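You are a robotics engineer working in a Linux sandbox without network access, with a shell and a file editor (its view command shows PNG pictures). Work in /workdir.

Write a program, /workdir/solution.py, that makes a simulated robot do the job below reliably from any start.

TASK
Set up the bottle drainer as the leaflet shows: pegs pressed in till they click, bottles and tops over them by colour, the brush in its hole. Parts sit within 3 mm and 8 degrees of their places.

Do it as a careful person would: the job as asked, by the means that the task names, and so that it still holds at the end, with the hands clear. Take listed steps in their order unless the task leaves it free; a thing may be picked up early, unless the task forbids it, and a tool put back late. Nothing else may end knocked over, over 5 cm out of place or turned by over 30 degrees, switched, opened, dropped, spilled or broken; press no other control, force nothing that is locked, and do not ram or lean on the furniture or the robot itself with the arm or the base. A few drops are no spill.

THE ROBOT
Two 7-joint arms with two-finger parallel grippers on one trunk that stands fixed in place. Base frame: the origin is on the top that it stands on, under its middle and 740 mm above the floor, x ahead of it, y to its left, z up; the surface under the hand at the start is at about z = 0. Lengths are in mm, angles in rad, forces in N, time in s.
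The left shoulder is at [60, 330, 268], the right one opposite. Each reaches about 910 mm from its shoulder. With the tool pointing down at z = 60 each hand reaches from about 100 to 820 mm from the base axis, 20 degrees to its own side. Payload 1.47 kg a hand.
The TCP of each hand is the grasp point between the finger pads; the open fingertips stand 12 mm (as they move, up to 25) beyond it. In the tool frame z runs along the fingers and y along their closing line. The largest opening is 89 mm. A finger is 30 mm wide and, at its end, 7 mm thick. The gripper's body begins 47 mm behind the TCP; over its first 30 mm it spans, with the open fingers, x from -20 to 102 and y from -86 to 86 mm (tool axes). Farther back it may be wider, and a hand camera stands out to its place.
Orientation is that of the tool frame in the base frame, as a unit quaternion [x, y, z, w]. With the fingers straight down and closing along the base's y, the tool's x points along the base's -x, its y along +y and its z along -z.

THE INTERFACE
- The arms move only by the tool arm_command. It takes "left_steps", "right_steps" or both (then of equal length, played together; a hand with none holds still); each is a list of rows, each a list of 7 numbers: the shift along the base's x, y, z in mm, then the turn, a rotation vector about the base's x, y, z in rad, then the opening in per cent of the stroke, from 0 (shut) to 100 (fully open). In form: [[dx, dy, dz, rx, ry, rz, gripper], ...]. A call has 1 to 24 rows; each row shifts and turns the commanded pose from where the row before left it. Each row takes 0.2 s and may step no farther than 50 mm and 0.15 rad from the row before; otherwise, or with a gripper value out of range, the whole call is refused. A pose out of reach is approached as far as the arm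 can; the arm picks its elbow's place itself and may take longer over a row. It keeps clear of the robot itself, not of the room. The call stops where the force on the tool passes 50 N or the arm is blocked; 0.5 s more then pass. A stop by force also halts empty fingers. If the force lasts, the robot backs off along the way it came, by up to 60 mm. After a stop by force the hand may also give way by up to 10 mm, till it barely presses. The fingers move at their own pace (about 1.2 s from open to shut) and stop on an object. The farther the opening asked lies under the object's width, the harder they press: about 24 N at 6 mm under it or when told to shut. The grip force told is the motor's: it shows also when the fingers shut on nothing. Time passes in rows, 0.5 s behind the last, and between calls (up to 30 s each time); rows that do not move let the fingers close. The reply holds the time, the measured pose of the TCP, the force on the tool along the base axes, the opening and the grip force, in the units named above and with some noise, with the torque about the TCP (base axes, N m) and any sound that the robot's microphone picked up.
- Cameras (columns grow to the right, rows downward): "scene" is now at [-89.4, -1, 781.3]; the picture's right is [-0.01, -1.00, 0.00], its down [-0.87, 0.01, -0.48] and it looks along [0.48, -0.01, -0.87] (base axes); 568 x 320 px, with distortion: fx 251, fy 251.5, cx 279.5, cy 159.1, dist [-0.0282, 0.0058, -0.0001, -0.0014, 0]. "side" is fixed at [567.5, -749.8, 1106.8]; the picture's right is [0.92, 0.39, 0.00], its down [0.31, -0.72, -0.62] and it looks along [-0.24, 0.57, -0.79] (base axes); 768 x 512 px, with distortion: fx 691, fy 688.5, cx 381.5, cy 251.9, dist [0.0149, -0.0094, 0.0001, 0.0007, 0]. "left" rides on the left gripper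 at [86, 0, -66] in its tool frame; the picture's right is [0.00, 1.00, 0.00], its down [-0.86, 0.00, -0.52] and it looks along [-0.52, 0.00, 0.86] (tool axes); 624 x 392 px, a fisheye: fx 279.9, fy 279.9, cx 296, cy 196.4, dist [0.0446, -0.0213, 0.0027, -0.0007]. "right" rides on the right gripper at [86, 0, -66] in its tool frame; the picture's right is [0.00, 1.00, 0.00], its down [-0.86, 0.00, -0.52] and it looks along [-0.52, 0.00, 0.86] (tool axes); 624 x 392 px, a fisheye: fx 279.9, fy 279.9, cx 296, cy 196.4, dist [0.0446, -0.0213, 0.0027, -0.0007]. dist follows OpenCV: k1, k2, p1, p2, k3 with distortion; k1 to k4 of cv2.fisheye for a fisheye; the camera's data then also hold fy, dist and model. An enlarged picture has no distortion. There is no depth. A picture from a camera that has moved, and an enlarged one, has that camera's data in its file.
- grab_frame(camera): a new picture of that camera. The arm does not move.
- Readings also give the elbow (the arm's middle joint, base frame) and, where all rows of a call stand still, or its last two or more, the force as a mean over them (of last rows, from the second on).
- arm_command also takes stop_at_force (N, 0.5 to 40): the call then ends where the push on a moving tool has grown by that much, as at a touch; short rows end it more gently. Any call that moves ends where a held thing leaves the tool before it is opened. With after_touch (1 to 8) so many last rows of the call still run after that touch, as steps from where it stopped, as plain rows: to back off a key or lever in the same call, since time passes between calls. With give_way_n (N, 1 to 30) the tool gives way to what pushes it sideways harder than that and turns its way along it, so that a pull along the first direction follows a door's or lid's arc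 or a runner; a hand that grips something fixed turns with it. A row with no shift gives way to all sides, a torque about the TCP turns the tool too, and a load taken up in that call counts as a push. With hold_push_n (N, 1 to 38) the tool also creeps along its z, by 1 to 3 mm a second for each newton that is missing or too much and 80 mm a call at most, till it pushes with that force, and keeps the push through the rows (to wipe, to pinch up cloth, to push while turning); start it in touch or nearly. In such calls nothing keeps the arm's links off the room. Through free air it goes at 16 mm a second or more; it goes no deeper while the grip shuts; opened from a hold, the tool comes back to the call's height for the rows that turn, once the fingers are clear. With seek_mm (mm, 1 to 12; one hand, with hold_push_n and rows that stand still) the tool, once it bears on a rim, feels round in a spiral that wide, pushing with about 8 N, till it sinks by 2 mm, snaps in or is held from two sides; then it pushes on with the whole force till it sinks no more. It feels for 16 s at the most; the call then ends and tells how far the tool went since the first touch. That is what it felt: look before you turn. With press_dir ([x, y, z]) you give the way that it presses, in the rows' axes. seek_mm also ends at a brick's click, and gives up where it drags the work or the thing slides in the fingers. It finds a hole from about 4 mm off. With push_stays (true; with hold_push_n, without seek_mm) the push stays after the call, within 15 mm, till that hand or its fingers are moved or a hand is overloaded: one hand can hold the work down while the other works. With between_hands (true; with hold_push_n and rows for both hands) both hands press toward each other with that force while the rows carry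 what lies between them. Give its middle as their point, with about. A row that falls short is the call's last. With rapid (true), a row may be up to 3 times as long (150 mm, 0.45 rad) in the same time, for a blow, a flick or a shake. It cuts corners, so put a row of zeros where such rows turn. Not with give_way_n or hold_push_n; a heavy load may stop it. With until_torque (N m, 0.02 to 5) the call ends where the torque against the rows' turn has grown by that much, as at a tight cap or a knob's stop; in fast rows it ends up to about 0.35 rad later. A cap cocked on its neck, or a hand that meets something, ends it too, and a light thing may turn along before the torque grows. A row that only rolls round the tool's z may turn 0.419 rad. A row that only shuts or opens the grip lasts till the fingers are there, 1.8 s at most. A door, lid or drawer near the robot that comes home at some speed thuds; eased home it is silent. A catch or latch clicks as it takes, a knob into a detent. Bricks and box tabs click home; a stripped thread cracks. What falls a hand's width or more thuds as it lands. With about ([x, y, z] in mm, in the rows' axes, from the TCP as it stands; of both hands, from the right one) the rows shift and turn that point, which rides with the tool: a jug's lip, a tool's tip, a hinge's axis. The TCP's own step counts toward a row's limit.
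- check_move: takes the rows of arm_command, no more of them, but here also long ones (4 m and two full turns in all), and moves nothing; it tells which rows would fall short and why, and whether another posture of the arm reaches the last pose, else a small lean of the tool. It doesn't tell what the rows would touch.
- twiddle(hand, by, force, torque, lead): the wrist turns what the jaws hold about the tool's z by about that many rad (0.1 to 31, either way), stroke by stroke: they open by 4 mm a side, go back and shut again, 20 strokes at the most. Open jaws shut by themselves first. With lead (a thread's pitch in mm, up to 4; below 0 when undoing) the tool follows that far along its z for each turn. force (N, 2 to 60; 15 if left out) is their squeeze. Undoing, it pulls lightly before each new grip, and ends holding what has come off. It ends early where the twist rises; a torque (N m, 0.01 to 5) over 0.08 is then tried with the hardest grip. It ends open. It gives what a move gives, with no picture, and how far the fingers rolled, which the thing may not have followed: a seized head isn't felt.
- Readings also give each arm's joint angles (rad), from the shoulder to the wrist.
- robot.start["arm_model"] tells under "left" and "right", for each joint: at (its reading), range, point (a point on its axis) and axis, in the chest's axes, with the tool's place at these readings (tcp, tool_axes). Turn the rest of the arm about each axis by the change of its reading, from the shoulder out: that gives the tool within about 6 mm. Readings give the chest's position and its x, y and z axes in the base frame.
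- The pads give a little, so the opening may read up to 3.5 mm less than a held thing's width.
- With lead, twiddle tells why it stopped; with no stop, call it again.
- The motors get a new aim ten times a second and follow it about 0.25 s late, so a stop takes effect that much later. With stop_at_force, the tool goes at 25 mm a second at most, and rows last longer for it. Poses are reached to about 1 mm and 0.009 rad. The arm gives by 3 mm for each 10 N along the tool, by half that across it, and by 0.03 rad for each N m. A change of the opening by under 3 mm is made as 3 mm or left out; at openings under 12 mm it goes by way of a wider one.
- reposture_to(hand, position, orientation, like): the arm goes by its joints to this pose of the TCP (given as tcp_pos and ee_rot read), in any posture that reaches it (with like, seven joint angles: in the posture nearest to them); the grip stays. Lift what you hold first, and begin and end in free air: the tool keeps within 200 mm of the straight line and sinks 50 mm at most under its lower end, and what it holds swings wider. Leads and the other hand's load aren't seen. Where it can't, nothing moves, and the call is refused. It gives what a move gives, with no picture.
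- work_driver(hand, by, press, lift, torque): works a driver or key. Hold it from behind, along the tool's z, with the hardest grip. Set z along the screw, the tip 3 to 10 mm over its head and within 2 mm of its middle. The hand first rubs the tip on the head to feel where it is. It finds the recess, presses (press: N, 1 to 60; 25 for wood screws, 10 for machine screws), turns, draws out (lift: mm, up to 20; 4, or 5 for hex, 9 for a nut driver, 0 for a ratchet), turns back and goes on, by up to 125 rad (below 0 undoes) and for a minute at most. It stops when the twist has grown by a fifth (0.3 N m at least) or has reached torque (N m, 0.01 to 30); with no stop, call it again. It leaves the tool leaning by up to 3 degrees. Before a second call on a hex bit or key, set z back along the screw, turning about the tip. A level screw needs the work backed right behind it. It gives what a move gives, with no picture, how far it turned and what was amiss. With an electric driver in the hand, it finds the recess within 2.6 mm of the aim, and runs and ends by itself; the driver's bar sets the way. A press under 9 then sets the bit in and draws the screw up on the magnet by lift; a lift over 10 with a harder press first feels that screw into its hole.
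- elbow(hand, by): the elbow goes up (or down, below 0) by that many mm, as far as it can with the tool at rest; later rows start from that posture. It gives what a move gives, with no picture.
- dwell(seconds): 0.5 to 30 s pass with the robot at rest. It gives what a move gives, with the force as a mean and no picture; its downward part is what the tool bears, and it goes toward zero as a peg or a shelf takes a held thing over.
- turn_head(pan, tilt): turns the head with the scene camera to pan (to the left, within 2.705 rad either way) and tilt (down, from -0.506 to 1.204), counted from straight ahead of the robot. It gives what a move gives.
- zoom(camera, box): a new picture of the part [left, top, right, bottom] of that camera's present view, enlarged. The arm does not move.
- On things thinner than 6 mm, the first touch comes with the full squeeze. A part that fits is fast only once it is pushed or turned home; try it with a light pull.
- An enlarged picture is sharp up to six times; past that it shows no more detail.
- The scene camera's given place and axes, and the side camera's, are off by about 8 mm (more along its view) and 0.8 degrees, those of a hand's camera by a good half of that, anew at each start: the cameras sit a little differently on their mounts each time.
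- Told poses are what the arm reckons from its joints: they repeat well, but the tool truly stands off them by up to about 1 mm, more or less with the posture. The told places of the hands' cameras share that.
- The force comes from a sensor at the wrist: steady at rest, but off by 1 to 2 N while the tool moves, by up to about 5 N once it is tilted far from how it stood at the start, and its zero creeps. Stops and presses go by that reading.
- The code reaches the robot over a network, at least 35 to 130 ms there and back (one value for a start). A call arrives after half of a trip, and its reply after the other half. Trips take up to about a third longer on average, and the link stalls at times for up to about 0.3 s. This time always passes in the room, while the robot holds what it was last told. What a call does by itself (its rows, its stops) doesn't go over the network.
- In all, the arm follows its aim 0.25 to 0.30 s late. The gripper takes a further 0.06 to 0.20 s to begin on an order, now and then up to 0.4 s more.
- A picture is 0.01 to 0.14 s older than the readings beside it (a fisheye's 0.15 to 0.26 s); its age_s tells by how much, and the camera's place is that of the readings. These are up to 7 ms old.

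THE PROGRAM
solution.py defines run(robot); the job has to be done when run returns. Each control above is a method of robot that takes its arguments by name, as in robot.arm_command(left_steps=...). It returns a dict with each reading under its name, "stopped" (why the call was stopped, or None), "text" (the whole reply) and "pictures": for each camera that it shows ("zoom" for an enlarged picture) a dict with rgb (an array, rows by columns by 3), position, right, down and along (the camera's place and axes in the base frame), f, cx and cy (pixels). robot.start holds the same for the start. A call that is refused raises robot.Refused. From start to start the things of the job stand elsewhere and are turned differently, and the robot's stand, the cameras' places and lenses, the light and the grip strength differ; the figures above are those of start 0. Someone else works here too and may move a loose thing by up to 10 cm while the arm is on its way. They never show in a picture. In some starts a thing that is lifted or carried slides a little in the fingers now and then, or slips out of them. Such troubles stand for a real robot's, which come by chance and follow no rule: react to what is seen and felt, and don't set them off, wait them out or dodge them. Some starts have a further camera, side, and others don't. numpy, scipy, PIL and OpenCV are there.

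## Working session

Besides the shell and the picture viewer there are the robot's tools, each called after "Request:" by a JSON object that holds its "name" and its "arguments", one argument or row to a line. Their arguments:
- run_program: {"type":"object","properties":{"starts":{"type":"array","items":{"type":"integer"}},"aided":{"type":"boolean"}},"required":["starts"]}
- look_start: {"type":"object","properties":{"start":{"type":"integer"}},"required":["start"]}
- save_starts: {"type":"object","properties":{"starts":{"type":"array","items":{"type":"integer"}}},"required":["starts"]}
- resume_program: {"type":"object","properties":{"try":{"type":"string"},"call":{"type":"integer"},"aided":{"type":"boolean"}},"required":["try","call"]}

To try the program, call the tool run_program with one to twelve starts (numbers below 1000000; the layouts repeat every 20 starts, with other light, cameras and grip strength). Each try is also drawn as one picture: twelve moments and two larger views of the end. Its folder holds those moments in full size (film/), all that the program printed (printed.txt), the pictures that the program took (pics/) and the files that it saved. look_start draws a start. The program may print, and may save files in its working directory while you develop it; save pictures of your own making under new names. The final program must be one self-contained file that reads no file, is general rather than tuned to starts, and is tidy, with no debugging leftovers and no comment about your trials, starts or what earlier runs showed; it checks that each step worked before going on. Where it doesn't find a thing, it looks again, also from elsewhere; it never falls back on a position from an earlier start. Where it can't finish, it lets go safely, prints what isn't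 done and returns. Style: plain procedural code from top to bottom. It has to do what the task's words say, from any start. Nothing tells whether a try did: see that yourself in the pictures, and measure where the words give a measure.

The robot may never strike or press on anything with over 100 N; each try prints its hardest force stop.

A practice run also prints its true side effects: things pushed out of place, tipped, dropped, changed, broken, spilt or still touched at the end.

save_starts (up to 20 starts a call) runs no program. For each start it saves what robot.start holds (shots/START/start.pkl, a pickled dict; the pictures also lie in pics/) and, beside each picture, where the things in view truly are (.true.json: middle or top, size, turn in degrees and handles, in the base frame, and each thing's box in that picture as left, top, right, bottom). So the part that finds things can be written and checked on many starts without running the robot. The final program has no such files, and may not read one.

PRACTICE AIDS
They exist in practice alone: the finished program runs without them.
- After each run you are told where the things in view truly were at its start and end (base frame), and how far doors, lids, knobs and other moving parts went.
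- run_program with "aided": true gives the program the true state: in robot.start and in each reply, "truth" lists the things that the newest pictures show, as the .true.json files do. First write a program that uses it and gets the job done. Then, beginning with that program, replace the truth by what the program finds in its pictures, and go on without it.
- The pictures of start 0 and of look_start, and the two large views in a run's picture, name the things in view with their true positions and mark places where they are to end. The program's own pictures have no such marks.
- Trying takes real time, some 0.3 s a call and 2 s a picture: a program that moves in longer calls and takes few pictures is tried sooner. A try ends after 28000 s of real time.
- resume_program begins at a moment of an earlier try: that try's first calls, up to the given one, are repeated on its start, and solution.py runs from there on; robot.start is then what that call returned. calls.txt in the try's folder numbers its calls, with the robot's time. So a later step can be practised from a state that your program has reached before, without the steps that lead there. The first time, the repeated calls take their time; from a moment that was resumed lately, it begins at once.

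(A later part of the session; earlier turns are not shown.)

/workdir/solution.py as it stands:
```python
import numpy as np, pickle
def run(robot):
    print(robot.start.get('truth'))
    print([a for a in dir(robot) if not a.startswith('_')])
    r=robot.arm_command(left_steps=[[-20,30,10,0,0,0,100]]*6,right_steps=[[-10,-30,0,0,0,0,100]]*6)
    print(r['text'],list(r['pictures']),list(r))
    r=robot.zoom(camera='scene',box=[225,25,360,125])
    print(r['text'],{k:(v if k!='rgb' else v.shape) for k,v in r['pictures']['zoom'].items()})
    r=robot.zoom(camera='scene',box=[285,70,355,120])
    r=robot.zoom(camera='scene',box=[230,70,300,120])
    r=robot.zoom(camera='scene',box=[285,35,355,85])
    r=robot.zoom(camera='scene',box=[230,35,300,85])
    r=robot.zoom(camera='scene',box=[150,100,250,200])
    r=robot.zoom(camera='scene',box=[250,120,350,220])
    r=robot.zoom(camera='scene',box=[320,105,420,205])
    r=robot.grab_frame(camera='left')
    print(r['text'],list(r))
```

Request:
{"name": "run_program", "arguments": {
  "starts": [0],
  "aided": true
}}

```text
start 0: the program ran to its end; ended at 3 s after 10 calls; force stops 0; side effects: none; picture: runs/002_start0/film.png
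truly, at the start (base frame, mm): drainer base middle [294.0, -50.0, 14.0], turned -176.0 degrees; pink baby bottle middle [347.0, -344.0, 57.0], turned -78.0 degrees; pink bottle top middle [414.0, -239.0, 30.0], turned -78.0 degrees; green baby bottle middle [433.0, -325.0, 57.0], turned -78.0 degrees; green bottle top middle [214.0, -265.0, 30.0], turned -129.0 degrees; blue baby bottle middle [241.0, -365.0, 57.0], turned 169.0 degrees; blue bottle top middle [328.0, -258.0, 30.0], turned -78.0 degrees; teat brush middle [446.0, 292.0, 79.0], turned -87.0 degrees; long peg middle [358.0, 343.0, 54.0], turned -87.0 degrees; long peg middle [361.0, 288.0, 54.0], turned -87.0 degrees; long peg middle [363.0, 233.0, 54.0], turned -87.0 degrees; short peg middle [253.0, 364.0, 11.0], turned -19.0 degrees; short peg middle [225.0, 310.0, 11.0], turned 104.0 degrees; short peg middle [273.0, 229.0, 24.0], turned -87.0 degrees; drainer leaflet middle [615.0, -38.0, 133.0], turned -91.0 degrees; grey tray middle [351.0, 288.0, 13.0], turned -87.0 degrees
truly, at the end (base frame, mm): drainer base middle [294.0, -50.0, 14.0], turned -176.0 degrees; pink baby bottle middle [347.0, -344.0, 57.0], turned -78.0 degrees; pink bottle top middle [414.0, -239.0, 30.0], turned -78.0 degrees; green baby bottle middle [433.0, -325.0, 57.0], turned -78.0 degrees; green bottle top middle [214.0, -265.0, 30.0], turned -129.0 degrees; blue baby bottle middle [241.0, -365.0, 57.0], turned 169.0 degrees; blue bottle top middle [328.0, -258.0, 30.0], turned -78.0 degrees; teat brush middle [446.0, 292.0, 79.0], turned -87.0 degrees; long peg middle [358.0, 343.0, 54.0], turned -87.0 degrees; long peg middle [361.0, 288.0, 54.0], turned -87.0 degrees; long peg middle [363.0, 233.0, 54.0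], turned -87.0 degrees; short peg middle [253.0, 364.0, 11.0], turned -19.0 degrees; short peg middle [225.0, 310.0, 11.0], turned 104.0 degrees; short peg middle [273.0, 229.0, 24.0], turned -87.0 degrees; grey tray middle [351.0, 288.0, 13.0], turned -87.0 degrees; cream tray middle [337.0, -301.0, 6.0], turned -78.0 degrees
, {'name': 'long peg', 'centre': [363.0, 233.0, 54.0], 'size': [14.0, 14.0, 99.0], 'yaw': -87.0, 'tilt': 0, 'foot_top_z': [4.0, 103.0]}, {'name': 'short peg', 'centre': [253.0, 364.0, 11.0], 'size': [14.0, 14.0, 40.0], 'yaw': -19.0, 'tilt': 90, 'foot_top_z': [4.0, 18.0]}, {'name': 'short peg', 'centre': [225.0, 310.0, 11.0], 'size': [14.0, 14.0, 40.0], 'yaw': 104.0, 'tilt': 90, 'foot_top_z': [4.0, 18.0]}, {'name': 'short peg', 'centre': [273.0, 229.0, 24.0], 'size': [14.0, 14.0, 40.0], 'yaw': -87.0, 'tilt': 0, 'foot_top_z': [4.0, 44.0]}, {'name': 'drainer leaflet', 'centre': [615.0, -38.0, 133.0], 'size': [420.0, 193.0, 265.0], 'yaw': -91.0, 'tilt': 0, 'foot_top_z': [0.0, 265.0]}, {'name': 'grey tray', 'centre': [351.0, 288.0, 13.0], 'size': [200.0, 280.0, 26.0], 'yaw': -87.0, 'tilt': 0, 'foot_top_z': [0.0, 26.0]}]
['Refused', 'start']
time: 2.6
left_tcp_pos: [320.3, 324.9, 328.7]
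left_ee_rot: [0.0, 1.0, 0.0, 0.0]
left_force: [-0.1, 0.2, 0.0]
left_moment: [-0.05, -0.02, 0.0]
left_width: 88.9
left_grip_force: 0.1
left_joint angles: [0.529, -0.81, -0.325, 2.372, -0.232, 1.553, -2.836]
left_elbow: [-85.1, 433.9, 506.1]
right_tcp_pos: [283.2, -369.0, 348.6]
right_ee_rot: [0.0, 1.0, 0.0, 0.0]
right_force: [-0.1, 0.3, -0.1]
right_moment: [-0.05, 0.0, 0.0]
right_width: 88.9
right_grip_force: 0.1
right_joint angles: [0.846, -1.082, -0.49, 2.337, -0.442, 1.81, -2.653]
right_elbow: [-79.0, -524.0, 446.0]
left joints allow a turn about the tool's z of: [1.571, -6.283]
right joints allow a turn about the tool's z of: [6.283, -1.571]
chest position: [0.0, -0.1, 267.9]
chest axes: [[1.0, 0.0, 0.0], [0.0, 1.0, 0.0], [0.0, 0.0, 1.0]]
head pan, tilt: [-0.014, 1.065] [] ['stopped', 'text', 'time', 'left_tcp_pos', 'left_ee_rot', 'left_force', 'left_moment', 'left_width', 'left_grip_force', 'left_joint angles', 'left_elbow', 'right_tcp_pos', 'right_ee_rot', 'right_force', 'right_moment', 'right_width', 'right_grip_force', 'right_joint angles', 'right_elbow', "left joints allow a turn about the tool's z of", "right joints allow a turn about the tool's z of", 'chest position', 'chest axes', 'head pan, tilt', 'truth', 'pictures']
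3.15 times; it has an f, cx and cy of its own {'position': array([-89.4,  -1. , 781.3]), 'right': array([-0.0145, -0.9999,  0.    ]), 'down': array([-0.8745,  0.0127, -0.4849]), 'along': array([ 0.4849, -0.007 , -0.8746]), 'f': 790.8, 'cx': 241.8, 'cy': 426.1, 'age_s': 0.039, 'rgb': (319, 568, 3)}
taken ['stopped', 'text', 'taken', 'truth', 'pictures']
```

```bash
cd /workdir; ls -R runs/002_start0; cat runs/002_start0/calls.txt; cat > mont.py <<'E'
import sys,cv2,numpy as np
def mont(ims,cols,out,w=None):
    if w: ims=[cv2.resize(i,(w,int(i.shape[0]*w/i.shape[1])),interpolation=cv2.INTER_AREA if w<i.shape[1] else cv2.INTER_CUBIC) for i in ims]
    H=max(i.shape[0] for i in ims);W=max(i.shape[1] for i in ims)
    rows=(len(ims)+cols-1)//cols
    M=np.zeros((rows*H,cols*W,3),np.uint8)
    for k,i in enumerate(ims):
        M[k//cols*H:k//cols*H+i.shape[0],k%cols*W:k%cols*W+i.shape[1]]=i
    cv2.imwrite(out,M)
if __name__=='__main__':
    out,cols,w=sys.argv[1],int(sys.argv[2]),int(sys.argv[3])
    ims=[]
    for f in sys.argv[4:]:
        i=cv2.imread(f); cv2.putText(i,f.split('/')[-1][:-4],(3,14),0,0.5,(0,255,255),1); ims.append(i)
    mont(ims,cols,out,w)
E
python3 mont.py tmp/a.png 3 0 runs/002_start0/pics/*zoom*.png
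```

```text
runs/002_start0:
calls.txt
film
film.png
pics
printed.txt
solution.py

runs/002_start0/film:
00_0s.png
01_0s.png
02_0s.png
03_0s.png
04_0s.png
05_0s.png
06_3s.png
07_3s.png
08_3s.png
09_3s.png
10_3s.png
11_3s.png

runs/002_start0/pics:
000_left.json
000_left.png
000_right.json
000_right.png
000_scene.json
000_scene.png
000_side.json
000_side.png
002_zoom.json
002_zoom.png
003_zoom.json
003_zoom.png
004_zoom.json
004_zoom.png
005_zoom.json
005_zoom.png
006_zoom.json
006_zoom.png
007_zoom.json
007_zoom.png
008_zoom.json
008_zoom.png
009_zoom.json
009_zoom.png
010_left.json
010_left.png
1 2.6 s arm_command
2 2.6 s zoom
3 2.7 s zoom
4 2.8 s zoom
5 2.9 s zoom
6 2.9 s zoom
7 3.0 s zoom
8 3.1 s zoom
9 3.1 s zoom
10 3.2 s grab_frame
```

View /workdir/tmp/a.png

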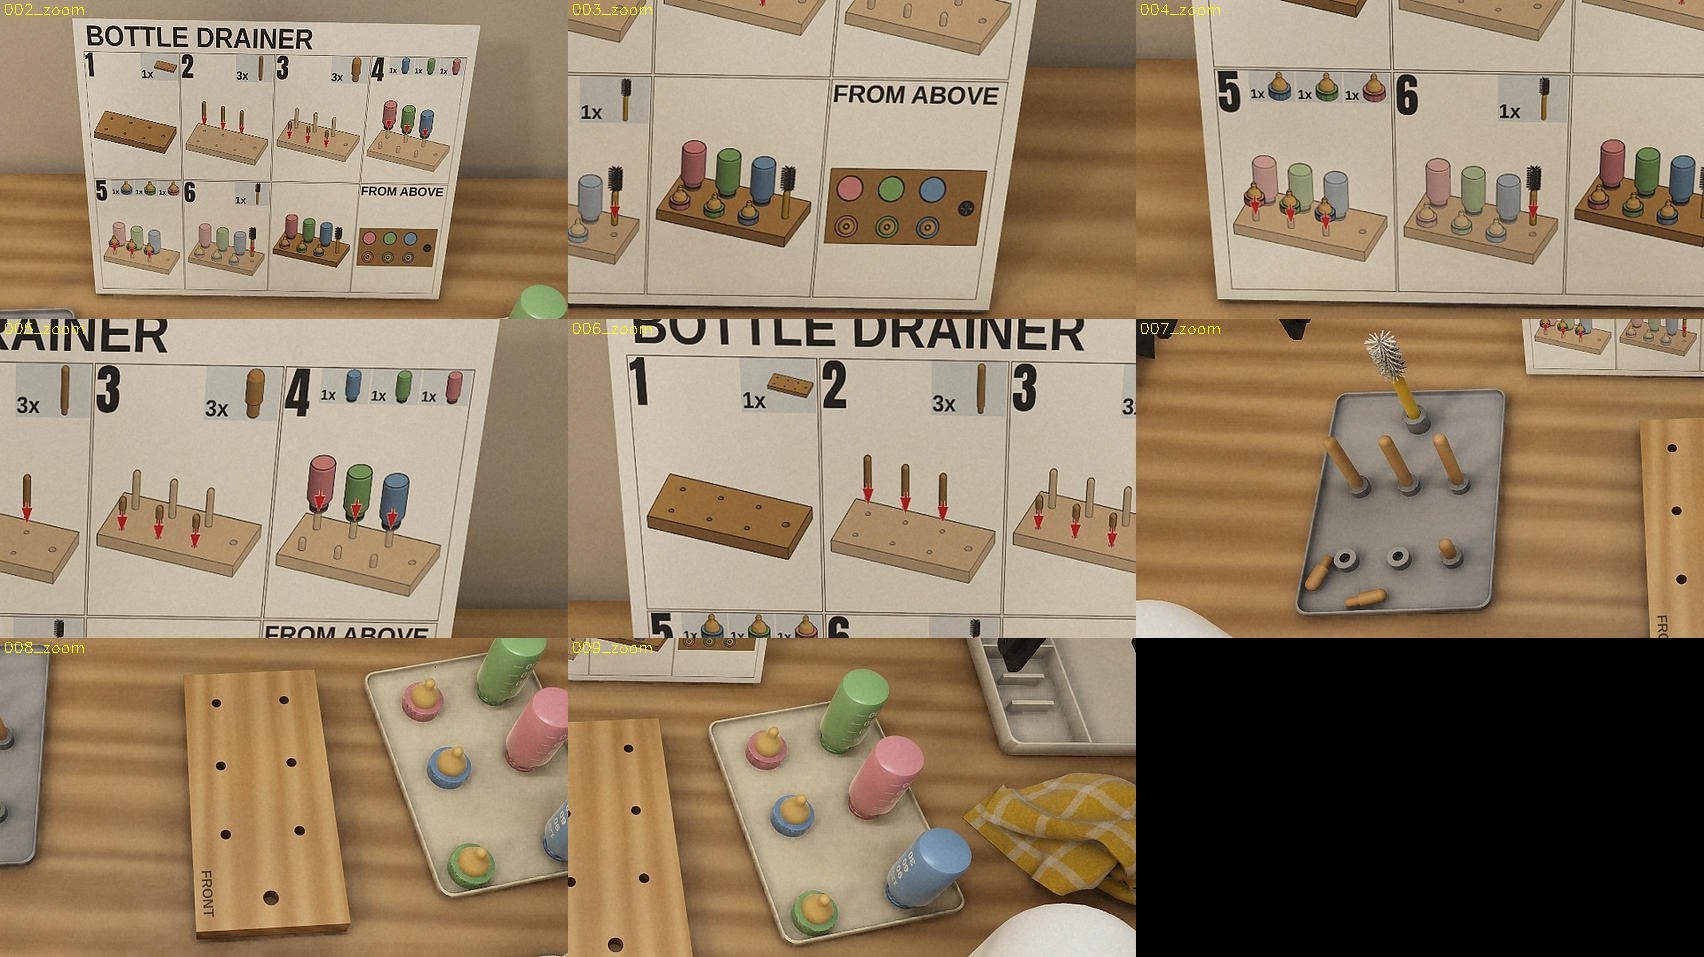

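View /workdir/runs/002_start0/film.png

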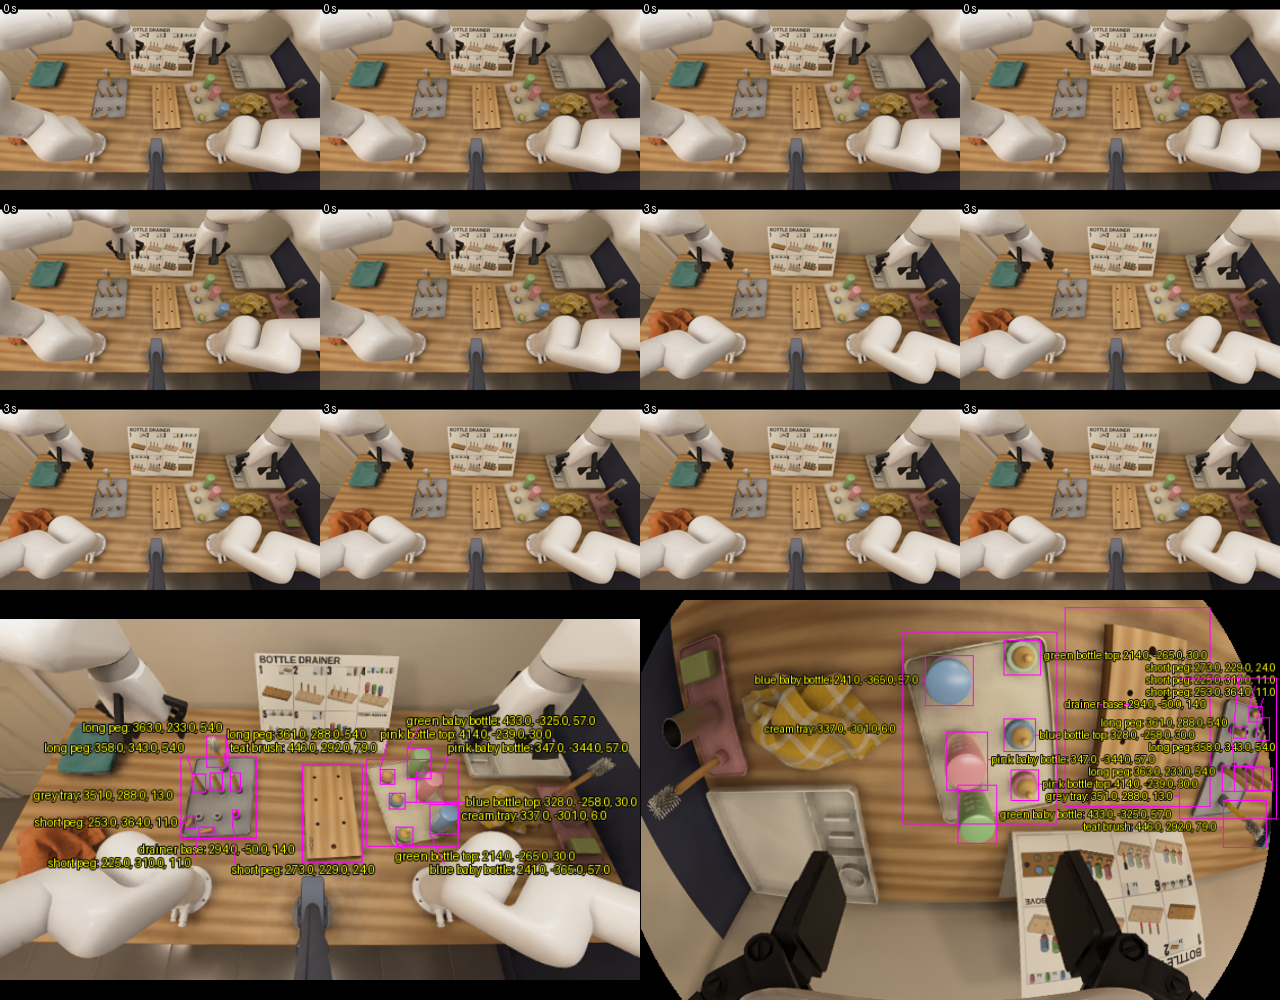

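```bash
cd /workdir; cat > lib0.py <<'E'
import numpy as np, cv2, pickle, time
from scipy.spatial.transform import Rotation as Rot
np.set_printoptions(precision=2,suppress=True,linewidth=200)
S={}
def note(r):
    if 'left_tcp_pos' in r: S['r']=r
    if r.get('truth'): S['truth']=r['truth']
    return r
def pose(h):
    r=S['r']; return np.array(r[h+'_tcp_pos'],float),Rot.from_quat(r[h+'_ee_rot']).as_matrix()
def down(yaw,tilt=0):
    "yaw: heading in which the camera looks; tilt>0: fingers point towards that heading"
    return Rot.from_euler('z',yaw).as_matrix()@Rot.from_euler('y',-tilt).as_matrix()@np.diag([-1.,1,-1])
def rows_to(h,p,R,g,step=45,rstep=0.14):
    p0,R0=pose(h)
    d=np.asarray(p,float)-p0; w=Rot.from_matrix(R@R0.T).as_rotvec()
    n=int(max(1,np.ceil(np.linalg.norm(d)/step),np.ceil(np.linalg.norm(w)/rstep)))
    return [[*(d/n).tolist(),*(w/n).tolist(),g]]*n
def move(robot,h,p,R,g,step=45,rstep=0.14,**kw):
    rows=rows_to(h,p,R,g,step,rstep)
    for i in range(0,len(rows),24):
        r=note(robot.arm_command(**{h+'_steps':rows[i:i+24]},**kw))
        if r['stopped']: print('STOPPED',r['stopped']); break
    return r
def show(h,tag=''):
    r=S['r'];p,R=pose(h)
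    print(tag,'t',r['time'],'p',p,'z',R[:,2].round(3),'F',r[h+'_force'],'w',r[h+'_width'],'gf',r[h+'_grip_force'],'q',r[h+'_joint angles'],{k:v for k,v in r.items() if not k.startswith(('left_','right_','chest','head','text','time','truth','pictures')) and v})
def project(cam,P):
    P=np.atleast_2d(np.asarray(P,float))-cam['position']
    x,y,z=P@cam['right'],P@cam['down'],P@cam['along']
    fy=cam.get('fy',cam['f'])
    if cam.get('model')=='fisheye':
        r=np.hypot(x,y)+1e-9;t=np.arctan2(r,z);k=cam['dist']
        s=t*(1+k[0]*t**2+k[1]*t**4+k[2]*t**6+k[3]*t**8)/r
        a,b=x*s,y*s
    else:
        a,b=x/z,y/z
        if cam.get('model')=='radial':
            k=cam['dist'];r2=a*a+b*b;s=1+k[0]*r2+k[1]*r2**2+k[4]*r2**3
            a,b=a*s+2*k[2]*a*b+k[3]*(r2+2*a*a),b*s+k[2]*(r2+2*b*b)+2*k[3]*a*b
    return np.c_[cam['f']*a+cam['cx'],fy*b+cam['cy']]
def box_of(cam,P,pad=2):
    uv=project(cam,P);H,W=cam['rgb'].shape[:2]
    lo=np.clip(uv.min(0)-pad,0,[W,H]);hi=np.clip(uv.max(0)+pad,0,[W,H])
    return [int(lo[0]),int(lo[1]),int(hi[0]),int(hi[1])]
def cube(c,s):
    return np.array([[i,j,k] for i in(-.5,.5) for j in(-.5,.5) for k in(-.5,.5)])*s+np.asarray(c,float)
def things(name,T=None):
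    return [t for t in (T or S['truth']) if t['name']==name]
E
cat > e1.py <<'E'
def run(robot):
    note(robot.start); T=robot.start['truth']
    for h,s in(('left',1),('right',-1)):
        p,R=pose(h)
        move(robot,h,[p[0],p[1],360],R,100)
        move(robot,h,[330,s*560,360],down(s*0.7),100)
        move(robot,h,[120,s*690,360],down(s*1.4),100)
        show(h)
    note(robot.turn_head(pan=0,tilt=1.065))
    r=robot.grab_frame(camera='scene');cam=r['pictures']['scene'];T=r['truth']
    L=things('drainer leaflet',T)[0]
    robot.zoom(camera='scene',box=box_of(cam,cube(np.array(L['centre'])-[30,0,0],[134,420,265])))
    B=things('drainer base',T)[0]
    robot.zoom(camera='scene',box=box_of(cam,cube(B['centre'],[320,320,27])))
E
cat lib0.py e1.py > solution.py
```

```text
(no output)
```

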